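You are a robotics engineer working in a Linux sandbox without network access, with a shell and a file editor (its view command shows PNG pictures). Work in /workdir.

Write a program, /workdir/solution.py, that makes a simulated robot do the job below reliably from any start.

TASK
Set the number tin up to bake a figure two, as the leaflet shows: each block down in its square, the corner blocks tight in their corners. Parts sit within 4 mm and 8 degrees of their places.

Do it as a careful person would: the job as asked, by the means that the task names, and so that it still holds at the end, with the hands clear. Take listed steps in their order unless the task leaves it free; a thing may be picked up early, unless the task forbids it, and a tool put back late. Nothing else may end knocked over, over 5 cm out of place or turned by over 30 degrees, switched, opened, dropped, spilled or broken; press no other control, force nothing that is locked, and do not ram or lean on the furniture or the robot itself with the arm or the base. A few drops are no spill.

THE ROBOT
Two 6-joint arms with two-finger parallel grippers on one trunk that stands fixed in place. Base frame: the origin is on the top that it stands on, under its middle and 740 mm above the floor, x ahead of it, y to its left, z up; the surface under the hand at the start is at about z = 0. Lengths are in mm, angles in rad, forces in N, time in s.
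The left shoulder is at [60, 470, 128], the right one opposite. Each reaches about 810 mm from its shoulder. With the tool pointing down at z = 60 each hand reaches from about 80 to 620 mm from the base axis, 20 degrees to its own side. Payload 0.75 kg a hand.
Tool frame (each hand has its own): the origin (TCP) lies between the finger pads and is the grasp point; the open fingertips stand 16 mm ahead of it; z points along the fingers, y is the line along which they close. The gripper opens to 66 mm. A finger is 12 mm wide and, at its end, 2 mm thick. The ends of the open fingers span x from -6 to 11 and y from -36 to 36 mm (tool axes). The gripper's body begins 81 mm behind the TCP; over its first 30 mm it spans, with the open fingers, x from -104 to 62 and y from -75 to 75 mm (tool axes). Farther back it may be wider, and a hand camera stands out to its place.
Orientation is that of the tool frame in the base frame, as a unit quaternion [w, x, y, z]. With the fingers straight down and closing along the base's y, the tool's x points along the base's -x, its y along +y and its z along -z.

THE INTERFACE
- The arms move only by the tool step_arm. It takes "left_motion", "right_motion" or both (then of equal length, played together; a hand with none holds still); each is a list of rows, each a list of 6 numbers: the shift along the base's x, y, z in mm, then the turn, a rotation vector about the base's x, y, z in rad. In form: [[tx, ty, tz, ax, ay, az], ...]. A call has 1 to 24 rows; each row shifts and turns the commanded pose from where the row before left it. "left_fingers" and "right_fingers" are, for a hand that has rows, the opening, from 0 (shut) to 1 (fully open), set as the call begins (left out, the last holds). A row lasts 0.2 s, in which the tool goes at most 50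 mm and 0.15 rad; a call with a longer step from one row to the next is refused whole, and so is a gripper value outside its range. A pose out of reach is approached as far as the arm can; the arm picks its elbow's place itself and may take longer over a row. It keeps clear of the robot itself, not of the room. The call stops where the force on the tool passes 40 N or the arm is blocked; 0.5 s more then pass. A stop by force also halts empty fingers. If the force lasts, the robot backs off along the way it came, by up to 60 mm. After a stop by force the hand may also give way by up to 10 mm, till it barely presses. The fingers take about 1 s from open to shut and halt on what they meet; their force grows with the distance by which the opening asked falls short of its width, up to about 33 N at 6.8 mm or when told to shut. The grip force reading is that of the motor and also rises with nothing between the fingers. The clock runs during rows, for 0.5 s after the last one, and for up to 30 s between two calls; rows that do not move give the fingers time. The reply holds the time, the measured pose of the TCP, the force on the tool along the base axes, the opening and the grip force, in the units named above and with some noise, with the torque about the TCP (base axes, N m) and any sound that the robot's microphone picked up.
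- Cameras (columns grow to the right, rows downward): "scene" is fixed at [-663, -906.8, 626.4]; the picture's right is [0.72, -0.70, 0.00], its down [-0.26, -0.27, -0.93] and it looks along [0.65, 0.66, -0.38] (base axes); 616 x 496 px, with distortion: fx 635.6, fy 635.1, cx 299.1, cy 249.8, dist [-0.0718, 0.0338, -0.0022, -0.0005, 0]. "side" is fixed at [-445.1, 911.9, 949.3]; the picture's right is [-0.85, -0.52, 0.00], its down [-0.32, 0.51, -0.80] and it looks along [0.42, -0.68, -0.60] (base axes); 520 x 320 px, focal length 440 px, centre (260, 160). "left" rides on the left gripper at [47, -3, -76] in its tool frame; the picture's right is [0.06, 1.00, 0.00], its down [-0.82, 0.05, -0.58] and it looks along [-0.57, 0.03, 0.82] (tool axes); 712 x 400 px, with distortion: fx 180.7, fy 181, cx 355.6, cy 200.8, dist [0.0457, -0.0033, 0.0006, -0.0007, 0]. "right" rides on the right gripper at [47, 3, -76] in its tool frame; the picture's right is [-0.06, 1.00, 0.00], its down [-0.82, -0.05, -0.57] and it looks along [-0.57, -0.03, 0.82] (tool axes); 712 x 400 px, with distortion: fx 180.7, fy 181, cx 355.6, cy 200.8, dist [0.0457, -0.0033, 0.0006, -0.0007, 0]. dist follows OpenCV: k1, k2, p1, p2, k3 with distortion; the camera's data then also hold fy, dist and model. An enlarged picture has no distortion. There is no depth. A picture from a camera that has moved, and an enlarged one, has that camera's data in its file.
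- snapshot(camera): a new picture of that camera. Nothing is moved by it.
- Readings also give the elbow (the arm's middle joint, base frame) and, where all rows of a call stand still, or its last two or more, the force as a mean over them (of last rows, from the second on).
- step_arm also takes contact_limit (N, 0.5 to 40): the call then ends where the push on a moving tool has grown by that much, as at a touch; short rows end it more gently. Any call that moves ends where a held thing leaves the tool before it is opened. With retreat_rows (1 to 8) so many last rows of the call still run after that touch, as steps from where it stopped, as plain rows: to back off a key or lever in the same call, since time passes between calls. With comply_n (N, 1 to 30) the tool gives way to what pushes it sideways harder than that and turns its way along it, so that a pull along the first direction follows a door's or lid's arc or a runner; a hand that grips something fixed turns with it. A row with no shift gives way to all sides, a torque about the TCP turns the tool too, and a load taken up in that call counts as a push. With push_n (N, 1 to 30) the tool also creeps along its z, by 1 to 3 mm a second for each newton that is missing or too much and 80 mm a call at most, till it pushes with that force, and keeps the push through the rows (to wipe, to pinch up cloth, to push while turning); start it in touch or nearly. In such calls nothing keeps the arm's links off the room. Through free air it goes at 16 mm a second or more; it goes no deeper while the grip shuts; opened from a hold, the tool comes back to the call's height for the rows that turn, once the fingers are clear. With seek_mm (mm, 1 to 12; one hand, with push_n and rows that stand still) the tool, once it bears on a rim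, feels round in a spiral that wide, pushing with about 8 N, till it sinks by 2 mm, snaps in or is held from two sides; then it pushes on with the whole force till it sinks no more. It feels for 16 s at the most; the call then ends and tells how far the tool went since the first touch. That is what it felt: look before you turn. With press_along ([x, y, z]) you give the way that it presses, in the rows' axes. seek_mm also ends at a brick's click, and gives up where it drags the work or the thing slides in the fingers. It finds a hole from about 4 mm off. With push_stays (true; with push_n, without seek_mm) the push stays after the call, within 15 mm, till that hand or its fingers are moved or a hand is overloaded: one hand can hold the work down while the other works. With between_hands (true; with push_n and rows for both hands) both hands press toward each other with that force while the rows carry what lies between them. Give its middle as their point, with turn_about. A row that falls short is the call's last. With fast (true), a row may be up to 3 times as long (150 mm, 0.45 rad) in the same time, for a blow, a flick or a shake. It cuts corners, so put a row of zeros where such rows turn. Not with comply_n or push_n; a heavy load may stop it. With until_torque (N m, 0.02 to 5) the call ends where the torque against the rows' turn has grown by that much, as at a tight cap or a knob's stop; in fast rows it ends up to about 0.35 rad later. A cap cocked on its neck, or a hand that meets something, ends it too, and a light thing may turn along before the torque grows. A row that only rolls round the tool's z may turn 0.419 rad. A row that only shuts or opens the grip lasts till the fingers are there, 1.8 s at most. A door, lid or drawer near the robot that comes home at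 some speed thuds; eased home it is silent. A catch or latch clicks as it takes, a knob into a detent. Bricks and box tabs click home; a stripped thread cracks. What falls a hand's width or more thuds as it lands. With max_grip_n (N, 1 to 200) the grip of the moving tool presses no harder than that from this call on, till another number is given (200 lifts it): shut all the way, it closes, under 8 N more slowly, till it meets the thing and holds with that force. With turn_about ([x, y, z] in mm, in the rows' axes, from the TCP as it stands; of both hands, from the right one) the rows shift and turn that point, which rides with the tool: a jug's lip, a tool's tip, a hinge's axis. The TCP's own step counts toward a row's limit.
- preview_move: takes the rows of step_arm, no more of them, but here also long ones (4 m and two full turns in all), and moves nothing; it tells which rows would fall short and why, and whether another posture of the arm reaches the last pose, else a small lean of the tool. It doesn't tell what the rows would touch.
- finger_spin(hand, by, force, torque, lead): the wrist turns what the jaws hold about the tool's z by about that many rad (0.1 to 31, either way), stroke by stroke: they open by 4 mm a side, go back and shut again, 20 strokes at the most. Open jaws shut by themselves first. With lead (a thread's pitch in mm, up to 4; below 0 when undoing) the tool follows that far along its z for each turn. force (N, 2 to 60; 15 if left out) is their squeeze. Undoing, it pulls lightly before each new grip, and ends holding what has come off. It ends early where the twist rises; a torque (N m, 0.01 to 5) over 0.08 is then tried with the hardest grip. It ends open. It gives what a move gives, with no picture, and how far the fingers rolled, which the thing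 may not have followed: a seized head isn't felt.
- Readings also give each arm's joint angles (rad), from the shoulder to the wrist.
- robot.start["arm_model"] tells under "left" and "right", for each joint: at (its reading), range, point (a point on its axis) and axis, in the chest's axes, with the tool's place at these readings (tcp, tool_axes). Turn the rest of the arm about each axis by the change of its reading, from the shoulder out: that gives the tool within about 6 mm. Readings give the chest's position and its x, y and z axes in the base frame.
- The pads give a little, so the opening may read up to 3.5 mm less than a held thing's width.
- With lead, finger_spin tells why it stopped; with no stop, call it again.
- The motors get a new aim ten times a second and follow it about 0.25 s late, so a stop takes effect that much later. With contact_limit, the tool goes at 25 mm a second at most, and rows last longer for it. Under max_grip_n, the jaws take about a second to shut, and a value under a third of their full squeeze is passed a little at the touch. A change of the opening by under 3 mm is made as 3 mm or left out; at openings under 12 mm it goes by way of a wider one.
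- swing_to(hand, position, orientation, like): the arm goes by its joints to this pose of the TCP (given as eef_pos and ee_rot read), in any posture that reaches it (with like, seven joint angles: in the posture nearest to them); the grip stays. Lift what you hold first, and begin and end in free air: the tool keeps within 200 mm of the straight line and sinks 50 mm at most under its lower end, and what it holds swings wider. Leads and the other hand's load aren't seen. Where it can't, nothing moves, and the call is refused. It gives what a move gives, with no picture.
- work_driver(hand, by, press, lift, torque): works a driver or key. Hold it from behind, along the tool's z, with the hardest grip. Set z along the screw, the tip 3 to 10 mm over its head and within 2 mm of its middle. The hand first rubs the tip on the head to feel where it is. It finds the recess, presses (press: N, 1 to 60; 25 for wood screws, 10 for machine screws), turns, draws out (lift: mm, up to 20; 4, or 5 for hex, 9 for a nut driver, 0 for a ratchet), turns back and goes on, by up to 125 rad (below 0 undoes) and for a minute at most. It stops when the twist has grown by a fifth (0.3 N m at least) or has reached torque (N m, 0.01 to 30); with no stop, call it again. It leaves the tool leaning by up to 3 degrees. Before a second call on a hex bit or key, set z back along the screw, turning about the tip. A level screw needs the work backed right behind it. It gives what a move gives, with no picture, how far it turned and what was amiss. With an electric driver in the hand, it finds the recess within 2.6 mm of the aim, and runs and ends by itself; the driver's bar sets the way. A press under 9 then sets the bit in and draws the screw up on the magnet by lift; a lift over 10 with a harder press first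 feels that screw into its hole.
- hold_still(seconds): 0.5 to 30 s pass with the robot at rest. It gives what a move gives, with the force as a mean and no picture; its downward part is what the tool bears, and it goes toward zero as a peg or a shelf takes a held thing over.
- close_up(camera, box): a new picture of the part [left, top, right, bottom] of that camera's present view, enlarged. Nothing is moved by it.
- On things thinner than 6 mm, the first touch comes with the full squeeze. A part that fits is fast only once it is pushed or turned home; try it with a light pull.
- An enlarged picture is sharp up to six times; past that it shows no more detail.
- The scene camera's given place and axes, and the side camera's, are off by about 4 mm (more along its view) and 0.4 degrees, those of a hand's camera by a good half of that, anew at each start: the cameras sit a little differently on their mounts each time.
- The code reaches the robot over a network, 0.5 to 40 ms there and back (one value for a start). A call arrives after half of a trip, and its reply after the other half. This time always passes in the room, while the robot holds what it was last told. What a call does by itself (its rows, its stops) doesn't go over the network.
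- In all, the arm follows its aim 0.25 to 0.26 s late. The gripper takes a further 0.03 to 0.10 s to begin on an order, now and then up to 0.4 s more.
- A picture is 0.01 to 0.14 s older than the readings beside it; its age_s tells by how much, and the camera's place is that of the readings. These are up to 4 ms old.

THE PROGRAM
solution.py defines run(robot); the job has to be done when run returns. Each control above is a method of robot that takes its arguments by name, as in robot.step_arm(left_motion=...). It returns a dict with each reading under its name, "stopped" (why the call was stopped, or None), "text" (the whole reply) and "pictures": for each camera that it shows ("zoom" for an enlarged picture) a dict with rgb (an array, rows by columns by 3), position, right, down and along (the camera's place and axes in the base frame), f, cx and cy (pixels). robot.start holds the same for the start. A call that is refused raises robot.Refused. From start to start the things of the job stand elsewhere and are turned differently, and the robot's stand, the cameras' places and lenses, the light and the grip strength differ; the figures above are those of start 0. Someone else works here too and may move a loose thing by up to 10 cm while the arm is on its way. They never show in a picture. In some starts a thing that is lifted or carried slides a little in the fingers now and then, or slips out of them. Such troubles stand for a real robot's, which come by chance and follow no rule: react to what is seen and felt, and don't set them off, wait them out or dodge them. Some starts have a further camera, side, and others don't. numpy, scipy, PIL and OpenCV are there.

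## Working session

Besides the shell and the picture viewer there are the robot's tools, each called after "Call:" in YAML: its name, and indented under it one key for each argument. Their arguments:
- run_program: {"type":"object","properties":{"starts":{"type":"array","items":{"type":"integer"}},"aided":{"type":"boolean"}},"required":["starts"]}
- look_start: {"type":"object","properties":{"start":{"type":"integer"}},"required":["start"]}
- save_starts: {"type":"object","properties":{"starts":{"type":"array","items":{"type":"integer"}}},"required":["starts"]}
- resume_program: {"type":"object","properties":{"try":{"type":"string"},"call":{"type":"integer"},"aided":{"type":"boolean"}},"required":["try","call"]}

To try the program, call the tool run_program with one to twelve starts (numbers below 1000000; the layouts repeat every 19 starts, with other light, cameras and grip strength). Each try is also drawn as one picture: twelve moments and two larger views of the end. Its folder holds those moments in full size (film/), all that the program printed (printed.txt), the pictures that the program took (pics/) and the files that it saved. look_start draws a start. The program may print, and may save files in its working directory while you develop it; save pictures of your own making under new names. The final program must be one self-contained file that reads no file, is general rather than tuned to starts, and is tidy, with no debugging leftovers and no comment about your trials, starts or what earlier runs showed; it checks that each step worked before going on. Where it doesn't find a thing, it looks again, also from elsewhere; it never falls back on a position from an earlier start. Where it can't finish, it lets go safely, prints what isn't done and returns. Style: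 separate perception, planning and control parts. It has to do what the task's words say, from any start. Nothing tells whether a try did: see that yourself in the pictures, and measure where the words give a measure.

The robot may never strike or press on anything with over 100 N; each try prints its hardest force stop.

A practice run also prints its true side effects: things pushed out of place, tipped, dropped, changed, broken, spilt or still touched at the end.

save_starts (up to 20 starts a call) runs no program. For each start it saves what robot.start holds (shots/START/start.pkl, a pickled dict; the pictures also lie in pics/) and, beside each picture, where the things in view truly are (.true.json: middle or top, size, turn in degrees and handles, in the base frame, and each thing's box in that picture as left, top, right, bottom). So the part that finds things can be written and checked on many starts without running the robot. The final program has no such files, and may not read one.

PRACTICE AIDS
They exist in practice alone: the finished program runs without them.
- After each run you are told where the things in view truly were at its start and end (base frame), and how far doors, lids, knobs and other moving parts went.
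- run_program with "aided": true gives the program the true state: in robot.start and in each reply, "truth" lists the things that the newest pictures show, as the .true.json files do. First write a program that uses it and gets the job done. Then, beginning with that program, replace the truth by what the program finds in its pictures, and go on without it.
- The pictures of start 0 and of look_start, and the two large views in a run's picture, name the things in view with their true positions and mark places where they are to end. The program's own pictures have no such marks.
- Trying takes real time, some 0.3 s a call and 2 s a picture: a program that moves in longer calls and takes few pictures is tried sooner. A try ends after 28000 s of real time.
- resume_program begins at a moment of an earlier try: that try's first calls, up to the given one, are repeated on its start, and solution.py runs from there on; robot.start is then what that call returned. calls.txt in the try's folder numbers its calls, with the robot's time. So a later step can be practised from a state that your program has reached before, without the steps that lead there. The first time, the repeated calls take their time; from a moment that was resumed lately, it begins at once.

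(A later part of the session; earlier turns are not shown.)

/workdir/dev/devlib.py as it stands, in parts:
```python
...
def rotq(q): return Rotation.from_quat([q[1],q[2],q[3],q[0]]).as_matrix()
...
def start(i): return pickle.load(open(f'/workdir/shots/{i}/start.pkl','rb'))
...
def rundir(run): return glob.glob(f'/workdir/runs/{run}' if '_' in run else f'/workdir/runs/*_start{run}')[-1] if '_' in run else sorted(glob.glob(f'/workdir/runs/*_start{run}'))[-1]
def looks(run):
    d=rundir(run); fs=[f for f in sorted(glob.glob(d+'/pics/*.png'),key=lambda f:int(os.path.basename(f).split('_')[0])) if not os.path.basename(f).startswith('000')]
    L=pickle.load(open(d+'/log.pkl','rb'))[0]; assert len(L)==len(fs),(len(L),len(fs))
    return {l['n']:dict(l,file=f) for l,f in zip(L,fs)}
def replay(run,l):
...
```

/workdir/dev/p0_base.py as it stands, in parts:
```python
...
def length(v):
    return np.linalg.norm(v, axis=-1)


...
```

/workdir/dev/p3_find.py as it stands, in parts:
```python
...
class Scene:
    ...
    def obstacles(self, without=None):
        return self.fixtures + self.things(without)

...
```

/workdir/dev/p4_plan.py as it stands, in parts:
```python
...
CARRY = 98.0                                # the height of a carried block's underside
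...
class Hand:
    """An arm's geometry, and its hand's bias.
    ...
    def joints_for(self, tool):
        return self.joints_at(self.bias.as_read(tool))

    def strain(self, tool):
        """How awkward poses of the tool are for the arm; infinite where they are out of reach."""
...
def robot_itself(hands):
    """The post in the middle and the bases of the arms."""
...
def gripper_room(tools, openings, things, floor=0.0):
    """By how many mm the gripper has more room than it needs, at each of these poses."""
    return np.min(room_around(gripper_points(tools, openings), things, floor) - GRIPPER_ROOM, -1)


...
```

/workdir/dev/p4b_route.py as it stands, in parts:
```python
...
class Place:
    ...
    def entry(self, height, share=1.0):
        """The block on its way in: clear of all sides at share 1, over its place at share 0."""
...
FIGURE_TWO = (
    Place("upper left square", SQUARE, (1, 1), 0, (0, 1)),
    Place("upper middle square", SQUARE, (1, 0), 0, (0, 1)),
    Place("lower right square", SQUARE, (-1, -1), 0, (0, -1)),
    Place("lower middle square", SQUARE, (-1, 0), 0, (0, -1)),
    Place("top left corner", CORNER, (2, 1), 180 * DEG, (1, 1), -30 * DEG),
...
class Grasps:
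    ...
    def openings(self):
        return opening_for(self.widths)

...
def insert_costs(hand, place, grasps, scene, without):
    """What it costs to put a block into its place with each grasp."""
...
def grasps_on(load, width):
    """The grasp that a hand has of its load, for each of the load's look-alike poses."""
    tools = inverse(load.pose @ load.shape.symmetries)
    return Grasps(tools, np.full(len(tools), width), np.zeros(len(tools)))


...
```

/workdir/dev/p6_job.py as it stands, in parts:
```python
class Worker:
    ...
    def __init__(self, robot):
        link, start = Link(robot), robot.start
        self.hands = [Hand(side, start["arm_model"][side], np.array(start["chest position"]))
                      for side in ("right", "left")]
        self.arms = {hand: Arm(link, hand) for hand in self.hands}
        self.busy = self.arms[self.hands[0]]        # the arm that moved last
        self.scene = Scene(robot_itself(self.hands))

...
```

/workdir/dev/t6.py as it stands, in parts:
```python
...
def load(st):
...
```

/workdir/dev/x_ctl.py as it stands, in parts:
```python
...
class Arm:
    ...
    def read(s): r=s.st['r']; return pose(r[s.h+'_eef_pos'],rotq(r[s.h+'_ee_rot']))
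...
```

```bash
cd /workdir/dev; cat > t58.py <<'E'
from devlib import *
run,a,b=sys.argv[1],int(sys.argv[2]),int(sys.argv[3])
L,M=pickle.load(open(rundir(run)+'/log.pkl','rb'))
for n,k,r in M:
    if a<=n<=b:
        s='right' if 'right_motion' in k else 'left'; p=np.array(r[s+'_eef_pos'])
        t=min([x for x in r['truth'] if 'tin block' in x['name']],key=lambda x:length((x['centre']-p+30*Z)))
        print(n,s[0],len(k[s+'_motion']),k.get(s+'_fingers') and round(k[s+'_fingers']*66),p,rotq(r[s+'_ee_rot'])[:,2].round(2),np.array(r[s+'_contact_force']),r[s+'_gripper_width'],t['centre'],t['yaw'],t['tilt'])
E
python t58.py 023_start3007 309 316; python t58.py 023_start3016 205 212; python - <<'E'
exec(open('/workdir/dev/devlib.py').read())
L=looks('023_start2014'); K=sorted(L); st=start(0)
H=[Hand(s,st['arm_model'][s],np.array(st['chest position'])) for s in('right','left')]
c=0
for n in K:
    l=L[n]
    if 170<n<380 and l['load'] and not L[K[K.index(n)-1]]['load']:
        l=L[K[K.index(n)+1]]; v,sc,load=replay('',l); sc.fixtures=robot_itself(H); H[0].bias=v.bias
        g=grasps_on(load,13.3); pl=FIGURE_TWO[5]
        stops = sc.tin.pose @ np.array([pl.pose, pl.entry(10), pl.entry(CARRY)]); T=(stops[:,None]@g.tools)[:,0]
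        print(n,insert_costs(H[0],pl,g,sc,None),H[0].strain(T),gripper_room(T,g.openings[0],sc.obstacles()),H[0].joints_for(T)[0])
E
```

```text
309 l 3 None [358.8 338.8  72.7] [ 0.01  0.72 -0.7 ] [0.  0.4 2.2] 13.4 [360.0, 366.0, 44.0] 33.0 1
310 l 3 None [359.  339.   69.3] [ 0.01  0.72 -0.69] [-0.1 -1.3  3.6] 13.4 [360.0, 366.0, 41.0] 33.0 1
311 l 3 None [359.  339.6  69.1] [ 0.01  0.72 -0.69] [ 0.2 -1.8  6.2] 13.4 [360.0, 366.0, 41.0] 33.0 0
312 l 3 None [359.2 340.   68.9] [ 0.01  0.72 -0.69] [-1.5 -1.6 11.4] 13.4 [360.0, 366.0, 41.0] 32.0 0
313 l 3 None [359.3 340.1  69.1] [ 0.01  0.72 -0.69] [ 2.  -2.6  1.2] 13.4 [361.0, 366.0, 41.0] 32.0 0
314 l 3 38 [359.2 340.3  69.1] [ 0.01  0.72 -0.69] [ 1.1 -1.8  0.2] 37.6 [367.0, 396.0, 0.0] -12.0 90
315 l 5 None [356.8 310.3 100. ] [ 0.01  0.73 -0.69] [-3.5  4.2 -1.1] 37.6 [367.0, 396.0, 0.0] -12.0 90
205 r 3 None [ 391.7 -304.8   76.9] [-0.19 -0.13 -0.97] [0.2 0.5 1. ] 13.3 [384.0, -320.0, 46.0] -153.0 2
206 r 3 None [ 391.9 -304.5   73.4] [-0.19 -0.13 -0.97] [ 1.1 -0.1  0.9] 13.3 [385.0, -320.0, 42.0] -153.0 2
207 r 3 None [ 392.8 -304.2   72.4] [-0.18 -0.13 -0.97] [1.1 0.5 6.9] 13.3 [385.0, -320.0, 41.0] -153.0 1
208 r 3 None [ 393.3 -303.9   72. ] [-0.18 -0.13 -0.98] [-0.4 -0.3 13.1] 13.3 [386.0, -320.0, 41.0] -153.0 1
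209 r 3 None [ 392.8 -304.3   72.7] [-0.19 -0.13 -0.97] [-2.3 -1.3 -2.2] 13.3 [385.0, -320.0, 42.0] -153.0 1
210 r 3 38 [ 393.1 -304.2   72.9] [-0.19 -0.13 -0.97] [-2.1 -1.2 -0.7] 38.1 [385.0, -327.0, 37.0] -153.0 11
211 r 5 None [ 402.3 -298.9  117. ] [-0.19 -0.13 -0.97] [ 1.1  0.3 -3.1] 38.1 [376.0, -350.0, 0.0] 164.0 90
178 [inf] [ 0.  0. inf] [ 2.12  8.12 16.  ] [0.9  0.98 0.69 0.06 1.5  1.91]
203 [inf] [ 0.  0. inf] [ 2.12  8.12 16.  ] [0.9  0.97 0.7  0.04 1.5  1.93]
227 [inf] [ 0.  0. inf] [ 3.51  9.51 16.  ] [0.9  0.99 0.67 0.04 1.53 1.93]
252 [inf] [ 0.  0. inf] [ 3.85  9.85 16.  ] [0.9  0.98 0.69 0.04 1.51 1.93]
275 [inf] [ 0.  0. inf] [ 2.96  8.96 16.  ] [0.9  0.99 0.67 0.05 1.53 1.93]
299 [inf] [ 0.  0. inf] [ 3.92  9.92 16.  ] [0.9  0.99 0.67 0.04 1.53 1.93]
323 [inf] [ 0.  0. inf] [ 3.52  9.52 16.  ] [0.9  0.98 0.68 0.04 1.52 1.93]
349 [inf] [ 0.  0. inf] [ 0.57  6.57 16.  ] [0.9  1.01 0.64 0.05 1.56 1.93]
373 [inf] [ 0.  0. inf] [ 2.6  8.6 16. ] [0.9  0.97 0.71 0.03 1.5  1.93]
```

```bash
cd /workdir/dev; f(){ sed -n "/\[pic $2\]/,/\[pic $3\]/p" /workdir/runs/023_start$1/log.txt | grep -v "seat \|worths" | cut -c1-130 | sed 's/  */ /g' | tr '\n' ';' | sed 's/; \[pic/\n[pic/g'; echo; echo; }; f 3004 153 169; f 3004 206 222; f 3007 152 186; f 126 146 166; grep -h "board" -A3 /workdir/shots/3/pics/000_scene.true.json | head -0; python - <<'E'
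exec(open('/workdir/dev/devlib.py').read())
S=set()
for d in glob.glob('/workdir/runs/02[03]_*/log.pkl'):
    for l in pickle.load(open(d,'rb'))[0][:8]:
        for t in l['truth']:
            if 'board' in t['name']: S.add((t['name'],str(t.get('size')))); ex=t
print(S,ex)
E
```

```text
 [pic 152]; corner at [ 347. -234. 35.] worth 0.95 moved [-0.1 -0.1 -0.1] [0. 0. 0.]; grasp miss [0.3 0.2 0.2]; width 13.2
[pic 155]; held worth 0.90 moved [ 0.2 -0.1 0.8] [0.7 1.5 1.2]; to its place
[pic 158]; held worth 0.90 moved [-0. 0.2 0.2] [ 0.2 -0. 0.1]; tin near hits 64 support 0.39 doubt 1.00; tin hits 207 support 0.95 moved [ 8.5 -5.3 -6.3] [-0.2 0.1 -2.9]; z 98: off aim [-113.8 -38.4 3.1] [ 0.1 -0.2 2.9]
[pic 160]; held worth 0.87 moved [-0.2 0. -0.4] [-0.1 -0.1 -0. ]; tin near hits 0 support 0.00 doubt 0.53; tin hits 50 support 0.84 moved [-7.4 10.9 4.1] [0.1 0.7 0.7]; z 98: off aim [ 10.1 -12.5 -2.9] [ 0.1 -1. -1. ]
[pic 162]; held worth 0.87 moved [-0.1 -0.1 0.1] [ 0.3 -0.1 -0.1]; tin near hits 46 support 0.84 doubt 0.17; tin hits 46 support 0.84 moved [ 3.6 -1.6 -2.6] [ 0.8 -0.2 0.1]; z 60: off aim [-4.2 3.2 3.3] [-0.7 -0.1 0. ]
[pic 164]; held worth 0.93 moved [0.3 0.1 0.2] [-0.1 -0.1 -0. ]; tin near hits 48 support 0.84 doubt 0.04; tin hits 48 support 0.84 moved [ 0.2 0.5 -0.2] [ 0.2 -0. -0.1]; z 60: off aim [1.1 0.4 0.3] [-0.1 0.1 0.2]
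[pic 166]; held worth 0.74 moved [-0.1 -0.1 -0. ] [-0. -0.2 -0. ]; tin hits 47 support 0.98 moved [ 1. 0.1 -0.2] [-0.2 -0.2 -0.6]; z 16: off aim [-2.5 0.7 2. ] [0.4 0.2 0.9]
[pic 168]; held worth 0.82 moved [-0.1 0.1 -0.2] [-0.3 -0.1 -0.2]; tin near hits 12 support 0.42 doubt 0.43; tin hits 21 support 0.80 moved [-8.9 1.6 5.9] [-0. 0.9 1.4];Trying again: the tin is not where it was.
[pic 170]; held worth 0.81 moved [-0.4 0.1 -0.1] [0.1 0.2 0.1]
[pic 172]; tin anywhere hits 209 support 0.84 at [275. 30. 2.]; to its place
[pic 174]; held worth 0.86 moved [0.6 0. 0.1] [-0. 0.3 0.1]; tin near hits 82 support 0.50 doubt 1.00; tin hits 209 support 0.96 moved [ 5.8 -4.9 -7.3] [-0.1 0. -2.5]; z 98: off aim [-111.5 -39.9 5.1] [-0.2 0.5 2.5]
[pic 176]; held worth 0.84 moved [-0.1 -0.2 -0. ] [ 0. -0.2 0.1]; tin near hits 1 support 0.03 doubt 0.51; tin hits 51 support 0.84 moved [-7. 10.5 3.1] [0.1 0.6 0.6]; z 98: off aim [ 9.6 -11.9 -3.9] [ 0.2 -0.6 -1.1]
[pic 178]; held worth 0.87 moved [ 0.1 -0. -0. ] [ 0.1 -0.1 -0.1]; tin near hits 46 support 0.84 doubt 0.16; tin hits 46 support 0.84 moved [ 3.5 -1.4 -2.4] [ 0.7 -0.3 0. ]; z 60: off aim [-4.9 3.8 4.4] [-0.6 -0. 0. ]
[pic 180]; held worth 0.92 moved [ 0.2 -0.2 0.2] [ 0. 0. -0.]; tin near hits 44 support 0.81 doubt 0.04; tin hits 44 support 0.81 moved [ 0.2 0.4 -0.1] [ 0.2 0. -0.1]; z 60: off aim [ 0.7 -0.2 -1. ] [-0.4 0.4 -0. ]
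[pic 182]; held worth 0.77 moved [-0.4 0.3 -0. ] [-0.1 -0. -0.1]; tin hits 44 support 0.97 moved [ 0.9 0.2 -0.3] [-0.2 -0.2 -0.6]; z 16: off aim [-1.8 1.5 2.8] [0.1 0.1 0.7]
[pic 184]; held worth 0.75 moved [ 0.5 0.1 -0.7] [-0.3 0.6 -0.3]; tin near hits 8 support 0.26 doubt 0.44; tin hits 32 support 0.55 moved [30.5 -1.3 5.2] [-0.3 -0. 0.9];Trying again: the tin is not where it was.
[pic 188]; held worth 0.88 moved [ 1. -0.3 -0.6] [0.2 0.7 0.7]; lag [-0.9 -0.4 -1.3]; lag [-0.7 -0.2 -0.4]; lag [-0.7 -0.1 2.4]; lag [-0.5 1. 4.6]
[pic 197]; corner at [ 270. -252. 34.] worth 0.66 moved [-1.1 2.8 1.8] [ 3.6 -1.2 1.1]
[pic 200]; tin near hits 67 support 0.19 doubt 1.00; tin hits 452 support 1.00 moved [-10.9 6.1 -2.7] [0.9 0.1 3.3];top left corner: left cost 9.3 width 15.0 tilt 20 from [ 271. -106. 34.] leaning 0 
[pic 204]; corner at [ 419. -146. 20.] worth 0.53 moved [ 0.3 -3.7 0.4] [-1.4 0.4 -4.4]; corner at [ 271. -106. 34.] worth 0.93 moved [-1.2 -3.9 1.9] [-0.6 -0.3 -0.2]; unseen corner [ 418. -152. 20.] tilt 86 shown 0.95 again True
[pic 206]; corner at [ 269. -110. 35.] worth 0.91 moved [-0.6 -0.1 0. ] [-0.1 0. -0.2]
[pic 208]; corner at [ 269. -110. 35.] worth 0.92 moved [-0.1 0.3 -0.4] [ 0. -0. -0.1]; grasp miss [0.3 0.6 0.3]; width 13.2
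[pic 211]; held worth 0.77 moved [-1.5 -0.2 1.1] [ 0.2 -1.7 0.2]; to its place
[pic 214]; held worth 0.88 moved [-0.5 -0.7 0.1] [-0.1 -0.1 -0.1]; tin hits 174 support 0.94 moved [0.4 0.8 1.2] [0. 0. 0.1]; z 98: off aim [-41.8 -18. 1.3] [ 0.4 -0. -0.1]
[pic 216]; held worth 0.87 moved [ 0.2 -0.1 -0.1] [0.1 0.2 0. ]; tin near hits 114 support 0.79 doubt 0.19; tin hits 114 support 0.79 moved [-0.2 1.1 -0.4] [0.1 0. 0.1]; z 98: off aim [ 0.6 -1.5 -0. ] [-0.3 0.2 -0.1]
[pic 218]; held worth 0.87 moved [-0.1 -0.1 -0.3] [-0. 0.1 -0.1]; tin hits 109 support 0.93 moved [0.2 0. 0.2] [ 0. 0. -0.2]; z 60: off aim [-0.3 -1.8 -0.9] [-0.4 -0.1 0.5]
[pic 221]; held worth 0.70 moved [-0.2 0. 0.2] [-0.3 -0.1 -0. ]; tin near hits 63 support 0.83 doubt 0.17; tin hits 63 support 0.83 moved [-0.1 0. 0.1] [-0.1 0.1 -0.2]; z 16: off aim [0.8 0.2 2.1] [ 0.1 -0.2 0.3]
[pic 223]; held worth 0.68 moved [ 0.3 -0.1 -0.3] [ 0. -0. 0.3]; tin hits 36 support 0.94 moved [-2.2 -0. -0.6] [-0. 0.4 0.3]; z 10: off aim [ 1.5 -0.4 0.7] [ 0.2 0.3 -1. ]; settled [0.5 0.3 1.6]; pressed [ 0.4 -1. 0.4]
[pic 228]; held worth 0.71 moved [-0.1 -0.1 0.5] [ 0.2 -0.1 -0.2]; tin hits 37 support 0.99 moved [-0.1 -0.1 -0.2] [-0. 0. -0.]; z 4: off aim [ 0.5 -0.3 0.4] [-0.3 -0.6 -0.2]
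[pic 231]; tin hits 39 support 0.92 moved [ 0.3 0. -0.1] [ 0.1 -0.3 -0.2]
[pic 233]; tin hits 75 support 0.88 moved [-0. -0. -0.3] [-0.1 -0. 0.3];top right corner: right cost 4.7 width 15.0 tilt 15 from [ 269. -250. 35.] leaning 3 
[pic 237]; corner at [ 269. -250. 35.] worth -1.18 moved [ 0.6 3.6 -4. ] [ 2. 1.7 -1.7]; unseen corner [ 273. -238. 40.] tilt 3 shown 1.00 again True
[pic 239]; corner at [ 273. -238. 40.] worth 0.94 moved [-0.9 -2.5 -2.3] [-0.7 0.1 -0.5]
[pic 241]; corner at [ 272. -240. 38.] worth 0.62 moved [-0.9 -2.1 1.7] [-2. 1.4 -0.4]; grasp miss [0.3 1.1 1.7]; width 13.4
[pic 244]; held worth 0.61 moved [-1.2 0.7 4.4] [-1.5 1.4 -0.4]; to its place
[pic 246]; held worth 0.84 moved [-0.1 0.5 0.7] [-0.4 1.5 -0.2]; tin near hits 123 support 0.63 doubt 1.00; tin hits 230 support 0.97 moved [11.8 -2.2 5.5] [ 1. -0.5 -1. ]; z 98: off aim [-8.9 5.7 -6.3] [0.1 1.2 1. ]
[pic 248]; held worth 0.81 moved [ 0.1 0.2 -0.1] [0.1 0.1 0. ]; tin hits 209 support 0.97 moved [ 0.2 2.4 -0.1] [ 0.3 0.5 -0.5]; z 60: off aim [ 1.2 -1. 2. ] [-0.6 -0.4 0.3]
[pic 251]; held worth 0.85 moved [ 0.3 -0.1 0.2] [-0.2 -0.1 0. ]; tin hits 175 support 0.98 moved [0.3 2.2 0.6] [ 0.2 0. -0.7]; z 16: off aim [0.6 0.7 0.4] [ 0.1 -0.4 0.7]
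[pic 253]; held worth 0.86 moved [ 0.1 -0.1 -0.1] [ 0.1 0.1 -0.1]; tin hits 168 support 0.97 moved [0.3 0.7 0.4] [ 0.1 -0. -0.1]; z 10: off aim [-1.2 -1.2 -1.9] [-0.2 0.2 0.3]; settled [-0.2 0.4 1.1]; pressed [-0.3 1. 0.5]
[pic 258]; held worth 0.87 moved [-0.2 -0.5 -0.1] [ 0.2 -0.1 0.1]; tin hits 160 support 0.96 moved [ 0.1 0.2 -0.4] [ 0. -0. -0.1]; z 4: off aim [-0.8 -0.9 -0.4] [-0.2 -0. 0.5]
[pic 261]; tin hits 160 support 0.96 moved [-0. -0. -0.] [-0. -0. -0.]
[pic 263]; tin hits 210 support 0.99 moved [-0.2 -1.2 -0.1] [-0. -0.1 0.6];middle left corner: right cost 29.4 width 45.4 tilt 90 from [ 155. -316. 6.] leaning 91 
[pic 267]; corner at [ 155. -316. 6.] worth -1.06 moved [-5.7 1. 0.9] [ 1.3 -3.5 5.6]; unseen corner [ 154. -342. 11.] tilt 89 shown 1.00 again True
[pic 269]; corner at [ 154. -342. 11.] worth 0.93 moved [ 2.5 2.1 -0.7] [ 0.4 -0.5 -0.9]
[pic 271]; corner at [ 156. -340. 10.] worth 0.89 moved [ 0.7 1.3 -0.9] [-0.3 -0.1 -0.3]; grasp miss [1.5 1.9 0.2]; width 43.7
[pic 274]; held worth 0.84 moved [-0.4 1.5 3.2] [-0. 1.6 0.2]; to (array([ 143., -245., 4.]), 90)
[pic 277]; held worth 0.81 moved [ 0.1 -0.3 0.5] [ 0. 0.1 -0. ]; lag [0.2 0.3 0.2]; lag [ 0.2 -0.1 0.1]; lag [-0. -0.4 0.3]; lag [0.4 0.2 0.4]; lag [0.7 0.4 0.4]; lag [0.1 0.3 1.4]; lag [-0.9 1. 1.9]; lag [-0.8 1.3 4.8]
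[pic 290]; corner at [ 150. -218. 12.] worth 0.94 moved [ 1.9 -0.6 4.5] [-1.9 -6.2 0.3];middle left corner: left cost 15.7 width 15.0 tilt 45 from [ 151. -218. 17.] leaning 90 
[pic 295]; corner at [ 151. -218. 17.] worth 0.87 moved [-4.8 -6.7 1.4] [-0.4 -0.7 3.7]
[pic 297]; corner at [ 144. -224. 18.] worth 0.88 moved [-0.4 -0.5 0.8] [-0.2 -0. -0.3]
[pic 299]; corner at [ 144. -225. 19.] worth 0.79 moved [2.1 0.7 1. ] [-0.6 -0.7 1.7]; grasp miss [0.5 1. 1.2]; width 13.7
[pic 302]; held worth 0.69 moved [ 0. -1.4 -0.2] [1.4 0. 2.7]; to (array([363., 362., 4.]), 0)
[pic 305]; held worth 0.85 moved [-1.1 0.3 0.3] [-0.3 0.2 -0.2]; lag [-0.2 0.1 0.1]; lag [-0.3 0.3 -0.2]; lag [-0.2 -0. -0.1]; lag [ 0. 0.2 -0.5]; lag [0. 0.8 2.3]; lag [0.2 1.2 5.1]
[pic 316]; corner at [362. 350. 32.] worth -0.73 moved [ 0.9 3.5 -3.4] [ 0.9 -4.8 -1.9];middle left corner: left cost 3.9 width 15.0 tilt 0 from [362. 350. 32.] leaning 0 
[pic 319]; corner at [362. 350. 32.] worth -1.96 moved [-4.9 5.3 -0.7] [-3.5 -0.9 3.6]; unseen corner [362. 350. 32.] tilt 0 shown 1.00 again False; new corner [367. 386. 13.] tilt 89;Trying again: the corner is no longer where it was.
[pic 321]; corner at [367. 386. 13.] worth 0.96 moved [-1.2 4.2 -0.5] [0.8 0.1 0.3];middle left corner: left cost 15.2 width 15.0 tilt 45 from [365. 390. 13.] leaning 89 
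[pic 324]; corner at [365. 390. 13.] worth 0.47 moved [-8.5 -3.7 -9.3] [ 8.4 3.5 -8.6]; unseen corner [360. 391. 6.] tilt 88 shown 1.00 again True
[pic 326]; corner at [360. 391. 6.] worth 0.84 moved [ 0.9 -2.4 0.7] [-0.2 -0.1 -0.1]
[pic 328]; corner at [361. 389. 7.] worth 0.51 moved [ 0.5 4.6 -0.7] [ 1.7 -0.6 -1.3];Trying again: the corner is no longer where it was.
[pic 331]; new corner [364. 393. 10.] tilt 88;middle left corner: right cost 24.9 width 45.4 tilt 90 from [ 418. -152. 20.] leaning 86 
[pic 336]; corner at [ 418. -152. 20.] worth 0.92 moved [ 1.1 2.7 -5.6] [ 0.6 0.7 -2.6]
[pic 338]; corner at [ 419. -151. 14.] worth 0.93 moved [ 0.7 0.9 -0.1] [-0.1 0. -0.5]
[pic 340]; corner at [ 420. -150. 14.] worth 0.90 moved [-0.1 0.2 0.1] [-0. -0.3 -0.4]; grasp miss [0.6 0.1 0. ]; width 43.7
[pic 343]; held worth 0.82 moved [-0.6 0.4 3.7] [-0.4 1.8 -0.8]; to (array([ 309., -246., 29.]), 90)
[pic 345]; held worth 0.76 moved [ 0.2 -0.6 0. ] [-0.3 0.2 -0.2]; lag [ 0.1 0.2 -0.3]; lag [ 0.3 0.3 -0.9]; lag [ 0.3 0.2 -0.3]; lag [0.1 0.5 1.8]; lag [-0.5 0.9 3.1]; lag [-0.1 1.3 5.6]
[pic 356]; corner at [ 301. -219. 18.] worth 0.94 moved [1.6 0.3 5.7] [-1.6 -0.9 -0. ];middle left corner: left cost 17.0 width 15.0 tilt 45 from [364. 393. 10.] leaning 88 
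[pic 361]; corner at [364. 393. 10.] worth 0.88 moved [-4.9 -2.9 -4.7] [-0. -0.2 -0.8]
[pic 363]; corner at [360. 390. 6.] worth 0.83 moved [ 1. -1.7 0.6] [-0.1 -0.1 -0.2]
[pic 365]; corner at [361. 389. 6.] worth 0.52 moved [1.9 6. 0.8] [ 0.8 -1.1 -0.4];Trying again: the corner is no longer where it was.
[pic 368]; new corner [364. 393. 11.] tilt 88;middle left corner: left cost 15.9 width 15.0 tilt 45 from [ 303. -219. 23.] leaning 92 
[pic 371]; corner at [ 303. -219. 23.] worth 0.48 moved [ -1.9 -16.3 -4.6] [-3.3 1.9 1. ]; unseen corner [ 296. -219. 26.] tilt 90 shown 1.00 again True
[pic 373]; corner at [ 296. -219. 26.] worth 0.87 moved [-0.2 -0.1 0.9] [-0.2 0.1 -0.2]
[pic 375]; corner at [ 296. -219. 27.] worth 0.82 moved [0.4 0.1 0. ] [-0. 0.3 0.1]; grasp miss [1.4 1.8 0.2]; width 13.2
[pic 378]; held worth 0.83 moved [-1.1 0.9 2. ] [ 0. -0.1 0.3]; to (array([159., 239., 4.]), 0)
[pic 381]; held worth 0.80 moved [-1.4 -1.3 0.2] [0.6 0.4 0.5]; lag [0.1 0.3 0. ]; lag [-0.1 0.2 0.2]; lag [0.8 0.4 1. ]; lag [0.7 0.9 0.2]; lag [0.5 1.2 0.2]; lag [0.1 1.6 1.1]; lag [-1.3 0.9 2.6]; lag [-3.7 0.4 3.3]; lag [-5.9 -0.1 4.4]
[pic 395]; corner at [142. 228. 21.] worth 0.89 moved [10.6 3.4 4.5] [ 1.2 -13.6 2.4];middle left corner: left cost 4.1 width 15.0 tilt 0 from [147. 231. 23.] leaning 12 
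[pic 399]; corner at [147. 231. 23.] worth 0.41 moved [-16.7 -13.9 -12.8] [-12.1 15.1 -1.9]; unseen corner [144. 218. 29.] tilt 11 shown 1.00 again True
[pic 401]; corner at [144. 218. 29.] worth 0.91 moved [ 0.1 0.2 -0.4] [ 0.1 0.2 -0.2]
[pic 403]; corner at [144. 218. 28.] worth 0.90 moved [-0.3 0.3 -0.2] [ 0.1 -0.1 -0. ]; grasp miss [0.8 0.4 0.1]; width 13.4
[pic 406]; held worth 0.87 moved [-0.6 -0.3 0.7] [-0.8 -0.4 -0.5]; to its place
[pic 409]; held worth 0.82 moved [-0.5 0.2 -0.1] [-0.1 0.2 -0.2]; tin near hits 128 support 0.74 doubt 1.00; tin hits 188 support 0.99 moved [-6.4 0.9 -0.9] [ 0.3 -0.2 1.5]; z 98: off aim [ 6.6 1. -1.4] [-0.1 0.5 -1.6]
[pic 411]; held worth 0.88 moved [0.1 0.6 0.2] [0. 0. 0.]; tin hits 162 support 1.00 moved [-0.3 -0.3 0. ] [-0. -0.1 -0.2]; z 60: off aim [ 2.6 -0.8 3.2] [-0.2 -0.2 0. ]
[pic 414]; held worth 0.84 moved [-0.2 -0.8 0.1] [-0.2 0.1 -0. ]; tin hits 113 support 0.97 moved [-0.3 -0.4 -0.1] [ 0. -0.1 -0.2]; z 16: off aim [ 1. -0.5 0.5] [ 0.1 0.3 -0. ]
[pic 416]; held worth 0.89 moved [0.2 0.2 0.2] [ 0.2 -0. 0. ]; tin hits 106 support 0.97 moved [-0.3 0.2 0.1] [-0. 0. -0.]; z 10: off aim [-1.6 0.1 -3.5] [-0.1 0.1 -0.1]; settled [-0.8 0.7 -0.7]; pressed [ 0.3 -3.2 1.8]
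[pic 422]; held worth 0.88 moved [ 0.3 -0.2 -0. ] [-0. 0.2 0. ]; tin hits 111 support 0.99 moved [-0.1 -0.2 0. ] [ 0.1 0. -0. ]; z 4: off aim [ 1.2 -2.4 1.9] [-0.9 0. -0.2]
[pic 425]; tin hits 104 support 0.95 moved [ 0.2 0.2 -0.1] [-0. -0.1 -0. ]; width 13.4
[pic 429]; held worth 0.82 moved [-0.1 -0.1 1.6] [-0.1 0.9 -1. ]
[pic 431]; held worth 0.89 moved [ 0.1 -0.3 -0.2] [ 0.5 0.2 -0.1]; tin hits 110 support 0.97 moved [-0.1 -0.1 0.4] [ 0. 0.1 -0. ]; z 4: off aim [1. 0.2 1.9] [-0.9 0.2 0.3]
[pic 434]; tin hits 109 support 0.96 moved [-0.1 -0.1 -0.2] [-0. 0. -0.]
[pic 436]; tin hits 138 support 0.90 moved [ 0.3 0.3 -0.1] [-0. 0.1 0.1];middle right corner: left cost 16.7 width 15.0 tilt 60 from [364. 393. 11.] leaning 88 
[pic 439]; corner at [364. 393. 11.] worth 0.37 moved [-7.2 -0.8 -0.8] [-7.1 3.1 -0.5]; unseen corner [358. 396. 6.] tilt 88 shown 1.00 again True
[pic 441]; corner at [358. 396. 6.] worth 0.81 moved [ 1.2 -1.9 0.5] [-0.4 -0.1 -0.2]
[pic 443]; corner at [359. 394. 6.] worth 0.88 moved [ 0.9 -1.3 0.2] [ 0.1 -0.1 -0.1]; grasp miss [2.1 0.4 0.4]
[pic 445]; corner at [360. 393. 6.] worth 0.88 moved [-0.1 0.2 -0.1] [0. 0. 0.]; grasp miss [0.1 0.3 0.9]; width 13.4
[pic 448]; held worth 0.69 moved [-0.1 -0.1 0.7] [ 0.2 -0.3 0.4]; to (array([228., 227., 4.]), 0)
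[pic 451]; held worth 0.70 moved [1.3 0.3 0.1] [-0. -0.1 0.1]; lag [0.4 0.3 0. ]; lag [ 0.5 -0.2 0.5]; lag [ 0.3 -0. -0.4]; lag [-0. -0.2 0.3]; lag [ 0.4 -0.4 1.7]; lag [ 0.5 -0.7 4.2]
[pic 462]; corner at [241. 229. 31.] worth 0.89 moved [0.1 2.3 0.4] [0.8 1.8 0.5];middle right corner: left cost 3.5 width 15.0 tilt 0 from [242. 231. 31.] leaning 2 
[pic 466]; corner at [242. 231. 31.] worth 0.64 moved [6.3 0.6 8.8] [ 1.9 -3.5 0.2]; unseen corner [248. 231. 34.] tilt 0 shown 1.00 again True
[pic 468]; corner at [248. 231. 34.] worth 0.94 moved [-0.2 -0.6 -0.2] [-0.1 0. -0.2]
[pic 470]; corner at [248. 231. 34.] worth 0.91 moved [ 0.1 -0.5 -0.1] [ 0.2 -0.2 -0.1]; grasp miss [0.5 0.6 0.6]; width 13.4
[pic 473]; held worth 0.90 moved [-0.6 -0.3 1.9] [-0.1 0.8 0.6]; to its place
[pic 476]; held worth 0.83 moved [0.6 0.7 0.2] [-0.1 0.3 0. ]; tin near hits 201 support 0.82 doubt 1.00; tin hits 259 support 1.00 moved [-2.4 -6.7 -0.8] [-0.6 0.4 0.6]; z 98: off aim [ 0.6 6.1 -0.4] [ 1. -0.5 -0.4]
[pic 478]; held worth 0.82 moved [ 0.2 -0.1 0.2] [ 0.1 -0. -0. ]; tin hits 192 support 0.99 moved [ 0. -0.1 -0.3] [ 0.1 0. -0.2]; z 60: off aim [ 0.2 -1.4 2.7] [-0.3 -0.2 0. ]
[pic 481]; held worth 0.84 moved [ 0. -0. -0.5] [-0.1 -0.1 -0. ]; tin hits 110 support 0.96 moved [ 0.1 -0.5 0.2] [-0. -0.1 -0.2]; z 16: off aim [ 0.6 -1.1 0.2] [-0.3 -0. 0.3]
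[pic 483]; held worth 0.82 moved [-0.7 0.1 0. ] [ 0.1 -0.3 0.1]; tin hits 105 support 0.95 moved [-0.2 -0.2 -0.3] [-0.1 0. 0.1]; z 10: off aim [ 0.2 2.4 -1.6] [0.4 0.3 0.1]; settled [ 0.4 0.1 -1.2]; pressed [1.1 1.4 0.1]
[pic 488]; held worth 0.86 moved [ 0.4 -0.1 0. ] [-0.1 0. -0. ]; tin hits 99 support 0.95 moved [-0.1 -0.1 -0. ] [-0.1 -0. -0. ]; z 4: off aim [-0.8 2.5 -1.8] [ 0.5 -0. 0.2]
[pic 491]; tin hits 97 support 0.93 moved [0.4 0.2 0.2] [-0. -0. -0.]; width 13.4
[pic 495]; held worth 0.86 moved [-0.8 -0.4 1.5] [0.6 0.5 0.5]
[pic 497]; held worth 0.89 moved [0.8 0.5 0.3] [-0.1 0.1 0.1]; tin hits 101 support 0.93 moved [-0.1 0.3 0. ] [ 0. -0. 0.]; z 4: off aim [ 0.5 -0.6 -1.8] [0.5 0. 0. ]
[pic 500]; tin hits 104 support 0.94 moved [-0.2 -0.2 0.1] [ 0.2 0. -0.1]
[pic 502]; tin hits 173 support 0.98 moved [-0.1 0.2 -0.1] [-0.1 0. 0.3]
[pic 504]; tin hits 376 support 0.98 moved [1.9 2. 0.4] [-0. -0. 0.3];



{('square block board', '[200.0, 200.0, 8.0]'), ('corner block board', '[200.0, 200.0, 8.0]')} {'name': 'corner block board', 'centre': [330.0, -155.0, 4.0], 'size': [200.0, 200.0, 8.0], 'yaw': -90.0, 'tilt': 0, 'foot_top_z': [0.0, 8.0]}
```

```bash
cd /workdir/dev; wc -l p*.py z_dev.py; cat build.sh; cat p0_base.py p1_shapes.py
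```

```text
   173 p0_base.py
   191 p1_shapes.py
   332 p2_see.py
   322 p3_find.py
   196 p4_plan.py
   344 p4b_route.py
   181 p5_control.py
   501 p6_job.py
    33 z_dev.py
  2273 total
#!/bin/sh
# build.sh: development build;  build.sh final: without the development lines
cd /workdir/dev
P="p0_base.py p1_shapes.py p2_see.py p3_find.py p4_plan.py p4b_route.py p5_control.py p6_job.py"
if [ "$1" = final ]; then cat $P | grep -v '#dev$' > ../solution.py; else cat $P ${1:-z_dev.py} > ../solution.py; fi
python -m py_compile ../solution.py && wc -l ../solution.py
"""Sets the number tin up for a figure two with two arms and their hand cameras.

Lengths are in mm and angles in rad. A pose is a 4 x 4 matrix. The parts of this file:
geometry, the things' shapes, perception, planning, control, and the job itself.
"""
from dataclasses import astuple, dataclass
from functools import cached_property, lru_cache
from itertools import chain, product

import cv2
import numpy as np
from scipy.ndimage import gaussian_filter1d, grey_opening
from scipy.spatial import ConvexHull
from scipy.spatial.transform import Rotation

# ======================================================================================
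# Geometry
# ======================================================================================

X, Y, Z = np.eye(3)
DEG = np.pi / 180


def length(v):
    return np.linalg.norm(v, axis=-1)


def dot(a, b):
    return np.sum(a * b, -1)


def unit(v):
    return np.asarray(v, float) / np.maximum(length(v), 1e-12)[..., None]


def turn(vector):
    """The rotation matrix of a rotation vector."""
    return Rotation.from_rotvec(vector).as_matrix()


def about(axis, angles):
    """The rotation about an axis by an angle, or a stack of them."""
    return turn(np.multiply.outer(angles, axis))


def turn_vector(matrix):
    return Rotation.from_matrix(matrix).as_rotvec()


def angle_between(a, b):
    return np.arccos(np.clip(dot(unit(a), unit(b)), -1, 1))


def turn_between(a, b):
    """The smallest rotation that takes direction a to direction b."""
    return turn(unit(np.cross(a, b) + 1e-9 * X) * angle_between(a, b))


def wrap(angle, period=2 * np.pi):
    return (angle + period / 2) % period - period / 2


def pose(position=(0, 0, 0), rotation=np.eye(3)):
    """One pose, or a stack of them if positions or rotations are stacked."""
    stack = np.broadcast_shapes(np.shape(position)[:-1], np.shape(rotation)[:-2])
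    result = np.zeros(stack + (4, 4))
    result[..., :3, :3], result[..., :3, 3], result[..., 3, 3] = rotation, position, 1
    return result


def flat_pose(x, y, z, yaw):
    return pose((x, y, z), turn(Z * yaw))


def inverse(t):
    return np.linalg.inv(t)


def rotate(t, vectors):
    return np.asarray(vectors, float) @ np.swapaxes(t[..., :3, :3], -1, -2)


def apply(t, points):
    """Points of a pose's frame in the outer frame; a stack of poses gives a stack of them."""
    return rotate(t, points) + (t[..., None, :3, 3] if np.ndim(points) > 1 else t[..., :3, 3])


def shifted(t, shift):
    return pose(t[..., :3, 3] + shift, t[..., :3, :3])


def turned(t, spin, pivot):
    """Pose t turned by a rotation vector about a point."""
    return pose(pivot - turn(spin) @ pivot, turn(spin)) @ t


def yaw_of(t):
    return float(np.arctan2(t[1, 0] - t[0, 1], t[0, 0] + t[1, 1]))


def tilt_of(t):
    return angle_between(t[..., :3, 2], Z)


def difference(a, b):
    """The shift and the turn (a rotation vector) that take pose a to pose b."""
    return b[:3, 3] - a[:3, 3], turn_vector(b[:3, :3] @ a[:3, :3].T)


def blend(a, b, share):
    shift, spin = difference(a, b)
    return pose(a[:3, 3] + share * shift, turn(share * spin) @ a[:3, :3])


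def grid(*axes):
    return np.stack(np.meshgrid(*axes, indexing="ij"), -1).reshape(-1, len(axes)).astype(float)


def spaced(a, b, step, margin=0.0):
    """Points along the segment from a to b that keep a margin from its ends."""
    a, b = np.asarray(a, float), np.asarray(b, float)
    count = max(2, round((length(b - a) - 2 * margin) / step) + 1)
    return a + np.linspace(margin, length(b - a) - margin, count)[:, None] * unit(b - a)


def compass(count):
    """Level unit vectors, evenly spread."""
    angles = np.arange(count) * 2 * np.pi / count
    return np.c_[np.cos(angles), np.sin(angles), np.zeros(count)]


class Solid:
    """The convex hull of some corners."""

    def __init__(self, corners):
        self.corners = np.asarray(corners, float)
        planes = np.unique(np.round(ConvexHull(self.corners).equations, 4) + 0.0, axis=0)
        self.normals, self.offsets = planes[:, :3], -planes[:, 3]

    @classmethod
    def prism(cls, outline, low, high):
        return cls([(p[0], p[1], z) for z in (low, high) for p in outline])

    @classmethod
    def box(cls, xs, ys, zs):
        return cls(grid(xs, ys, zs))

    def distance(self, points):
        """A lower bound of the points' distance from the solid, below 0 inside it."""
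        return np.max(points @ self.normals.T - self.offsets, -1)

    def hides(self, eye, points, grow):
        """Whether the solid, grown on all sides, lies between the eye and each point."""
        rate = (points - eye) @ self.normals.T
        rate[np.abs(rate) < 1e-9] = 1e-9
        crossing = (self.offsets + grow - self.normals @ eye) / rate
        enter = np.max(np.where(rate < 0, crossing, 0.0), -1)
        leave = np.min(np.where(rate > 0, crossing, 1.0), -1)
        return enter < leave

    def edges(self):
        """Each edge as its two ends and the normals of the two faces that meet in it."""
        on_face = np.abs(self.corners @ self.normals.T - self.offsets) < 0.1
        for i, j in zip(*np.triu_indices(len(self.corners), 1)):
            faces = self.normals[on_face[i] & on_face[j]]
            if len(faces) == 2:
                yield self.corners[i], self.corners[j], faces[0], faces[1]

    @cached_property
    def wire(self):
        """Points along all edges."""
        return np.unique(np.vstack([spaced(a, b, 12) for a, b, _, _ in self.edges()]), axis=0)


# ======================================================================================
# Shapes
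# ======================================================================================

PITCH = 52.0            # of the tin's squares
TIN_FLOOR = 4.0         # heights above the table
TIN_RIB = 5.5
TIN_RIM = 50.0
BOARD_TOP = 8.0         # of the boards that the blocks come on
BLOCK_HALF = 25.5
BLOCK_FOOT = 6.4        # heights above a block's underside
BLOCK_TOP = 45.4
KNOB_TOP = 65.3
KNOB_RADIUS = 7.5
FINGER_TIP = 16.0       # ahead of the TCP
FULL_OPENING = 66.0
PAD = np.array([3.0, 0.0, 8.0])     # where the fingers hold a knob's middle, in the tool's frame

# How a line of a shape shows in a picture.
EDGE = 0                # any change of colour
CURVE = 1               # the same, but only where it is the shape's outline
SHADE = 2               # dark inside and light outside
RIM = 3                 # the same, but only where it is the shape's outline
RIDGE = 4               # a thin light line


class Shape:
    """Solids that fill a thing, and points along the lines that it shows in a picture.

    Each line is (points, tangents, one face's normal, the other's, rounding radius, kind).
    """

    def __init__(self, solids, lines):
        self.solids = solids
        self.corners = np.vstack([solid.corners for solid in solids])
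        self.middle = solids[0].corners.mean(0)
        self.points, self.tangents, self.first, self.second = (
            np.vstack([np.broadcast_to(line[i], line[0].shape) for line in lines])
            for i in range(4))
        self.radii, self.kinds = (
            np.concatenate([np.full(len(line[0]), line[i]) for line in lines]) for i in (4, 5))

    def facing(self, eyes):
        """Which line points show from each eye, and which of them are on the outline."""
        first, second = (eyes @ normals.T > dot(normals, self.points)
                         for normals in (self.first, self.second))
        outline = first != second
        shows = first | second | (self.kinds == SHADE)
        return np.where(np.isin(self.kinds, (CURVE, RIM)), outline, shows), outline

    def lines_from(self, eye):
        """Points, tangents, outward directions, kinds and outline flags of what the eye sees."""
        shows, outline = self.facing(eye)
        middle = self.first + self.second
        axis = self.points - (self.radii / (1 + dot(self.first, self.second)))[:, None] * middle
        grazing = unit(np.cross(axis - eye, self.tangents))
        grazing *= np.sign(dot(grazing, middle))[:, None]
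        outward = np.where(outline[:, None], grazing, unit(middle))
        points = axis + self.radii[:, None] * outward
        for solid in self.solids:
            shows &= (self.kinds == RIM) | ~solid.hides(eye, points, -0.4)
        return tuple(a[shows] for a in (points, self.tangents, outward, self.kinds, outline))


def lines_of(solid, step, margin, radius=0.0, wanted=lambda a, b: True):
    return [(spaced(a, b, step, min(margin, length(b - a) / 3)), unit(b - a), n, m, radius, EDGE)
            for a, b, n, m in solid.edges() if wanted(a, b)]


class BlockShape(Shape):
    """A block on an inset foot with a knob on top. Its origin is its square's middle, below."""

    def __init__(self, name, tint, outline, foot, knob, turns):
        self.name, self.tint = name, tint
        self.knob = np.array([*knob, 0.0])
        self.symmetries = pose(rotation=about(Z, np.arange(turns) * 2 * np.pi / turns))
        self.body = Solid.prism(outline, BLOCK_FOOT, BLOCK_TOP)
        foot, ring = Solid.prism(foot, 0, BLOCK_FOOT), compass(16)
        head = Solid.prism(self.knob + KNOB_RADIUS * ring, 51.5, 64)
        neck = Solid.prism(self.knob + 5.75 * ring, BLOCK_TOP, KNOB_TOP)
        lines = lines_of(self.body, 3.3, 4, 0.5)
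        lines += lines_of(foot, 5, 5, 0.5, lambda a, b: a[2] == b[2] == 0)
        around = np.cross(Z, ring)
        lines += [(self.knob + 6 * ring + KNOB_TOP * Z, around, Z, unit(ring + Z), 0, EDGE),
                  (self.knob + KNOB_RADIUS * ring + 64 * Z, around, unit(ring + Z), ring, 0, EDGE),
                  (self.knob + KNOB_RADIUS * ring + 51.5 * Z, around, -Z, ring, 0, CURVE),
                  (self.knob + 5.75 * ring + BLOCK_TOP * Z, around, ring, ring, 0, EDGE)]
        lines += [(spaced(a, b, 3, 1.5), Z, n, m, KNOB_RADIUS, CURVE)
                  for a, b, n, m in head.edges() if a[2] != b[2]]
        super().__init__([self.body, foot, head, neck], lines)
        self.wire = np.vstack([self.body.wire, foot.wire, head.corners[::4]])
        self.inside = np.vstack([self.middle + 0.75 * (self.body.corners - self.middle),
                                 self.knob + 57 * Z])

    def nearest_twin(self, at, other):
        """Of the poses that look the same as this one, the nearest to another, and its angle to it."""
        twins = at @ self.symmetries
        angles = length(turn_vector(twins[:, :3, :3] @ other[:3, :3].T))
        return twins[np.argmin(angles)], angles.min()

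    def resting_attitudes(self, count):
        """The rotations that set it on its foot and on each side, turned all round the upright."""
        spins = about(Z, np.arange(count) * 2 * np.pi / count)
        return [spins @ turn_between(down, -Z)
                for down in (-Z, *(n for n in self.body.normals if abs(n[2]) < 0.5))]


def square_shape():
    corners = grid((-1, 1), (-1, 1))
    return BlockShape("square", 1, BLOCK_HALF * corners, 24.0 * corners, (0, 0), 4)


def corner_shape():
    """Half a square, with its right angle at (-x, -y)."""
    outline = [(-25.4, -25.4), (24.8, -25.4), (-25.4, 24.8)]
    foot = [(-24, -24), (21.4, -24), (-24, 21.4)]
    return BlockShape("corner", -1, outline, foot, (-10.4, -10.4), 1)


def tin_shape():
    """The tin's x runs from the figure's foot to its head; its origin is on the table."""
    half = np.array([2.5, 1.5, 0]) * PITCH
    solids, lines = [], []
    for out in compass(4).round():
        along = np.cross(Z, out)
        middle, side = out * half, along * half
        solids.append(Solid([middle + a * out + b * (side + 4 * along) + c * Z
                             for a, b, c in grid((0, 4), (-1, 1), (0, TIN_RIM))]))
        wall = spaced(middle - side, middle + side, 4, 5)
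        lines += [(wall - 0.8 * out + (TIN_FLOOR + 0.6) * Z, along, -out, -out, 0, SHADE),
                  (wall + 4.9 * out + TIN_RIM * Z, along, out, Z, 2, RIM)]
    for across, along, count in ((X, Y, 5), (Y, X, 3)):
        for i in range(1, count):
            middle = (i - count / 2) * PITCH * across + TIN_RIB * Z
            rib = spaced(middle - along * half, middle + along * half, 4, 4)
            lines.append((rib, along, Z, Z, 0, RIDGE))
    return Shape(solids, lines)


def leaflet_shape():
    """A sheet that leans back, toward +x, on a prop; its origin is the middle of its foot."""
    stand = Solid([(x, y, z) for y in (-210, 210) for x, z in ((0, 0), (134, 265), (193, 0))])
    return Shape([stand], lines_of(stand, 10, 10, 0, lambda a, b: max(a[0], b[0]) < 150))


@lru_cache
def fingers_shape(opening):
    """Both fingers in the tool's frame. Sections are x from, x to, y from, y to and z."""
    taper = ((-2, 8.5, 0, 1.5, FINGER_TIP), (-22, 20, 5, 23, -37))
    belly = ((-22, 21, 5, 23, -37), (-25, 26, 5, 24, -43), (-25, 26, 5, 24, -50),
             (-20, 20, 5, 28, -76))
    outline = (((8.4, 1.1, FINGER_TIP), (11.9, 11.9, -4), X),
               ((8.4, 0.1, FINGER_TIP), (-1.6, 0.1, FINGER_TIP), -Y),
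               ((-1.6, 0.1, FINGER_TIP), (-8.8, 2.1, -4), -Y))
    solids, lines, out = [], [], Y * opening / 2
    for side in ((1, 1, 1), (1, -1, 1)):
        solids += [Solid([(out + (x, y, s[4])) * side for s in part for x in s[:2] for y in s[2:4]])
                   for part in (taper, belly)]
        for a, b, normal in outline:
            a, b, normal = (out + a) * side, (out + b) * side, normal * side
            lines.append((spaced(a, b, 1.5, 2), unit(b - a), normal, normal, 0, SHADE))
    return Shape(solids, lines)


SQUARE, CORNER = square_shape(), corner_shape()
TIN, LEAFLET = tin_shape(), leaflet_shape()


@dataclass(eq=False)
class Thing:
    shape: Shape
    pose: np.ndarray

    @property
    def middle(self):
        return apply(self.pose, self.shape.middle)

    @property
    def lowest(self):
        return apply(self.pose, self.shape.corners)[:, 2].min()

    def distance(self, points):
        local = apply(inverse(self.pose), points)
        return np.min([solid.distance(local) for solid in self.shape.solids], 0)

    def hides(self, eye, points, grow):
        back = inverse(self.pose)
        eye, points = apply(back, eye), apply(back, points)
        return np.any([solid.hides(eye, points, grow) for solid in self.shape.solids], 0)
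```

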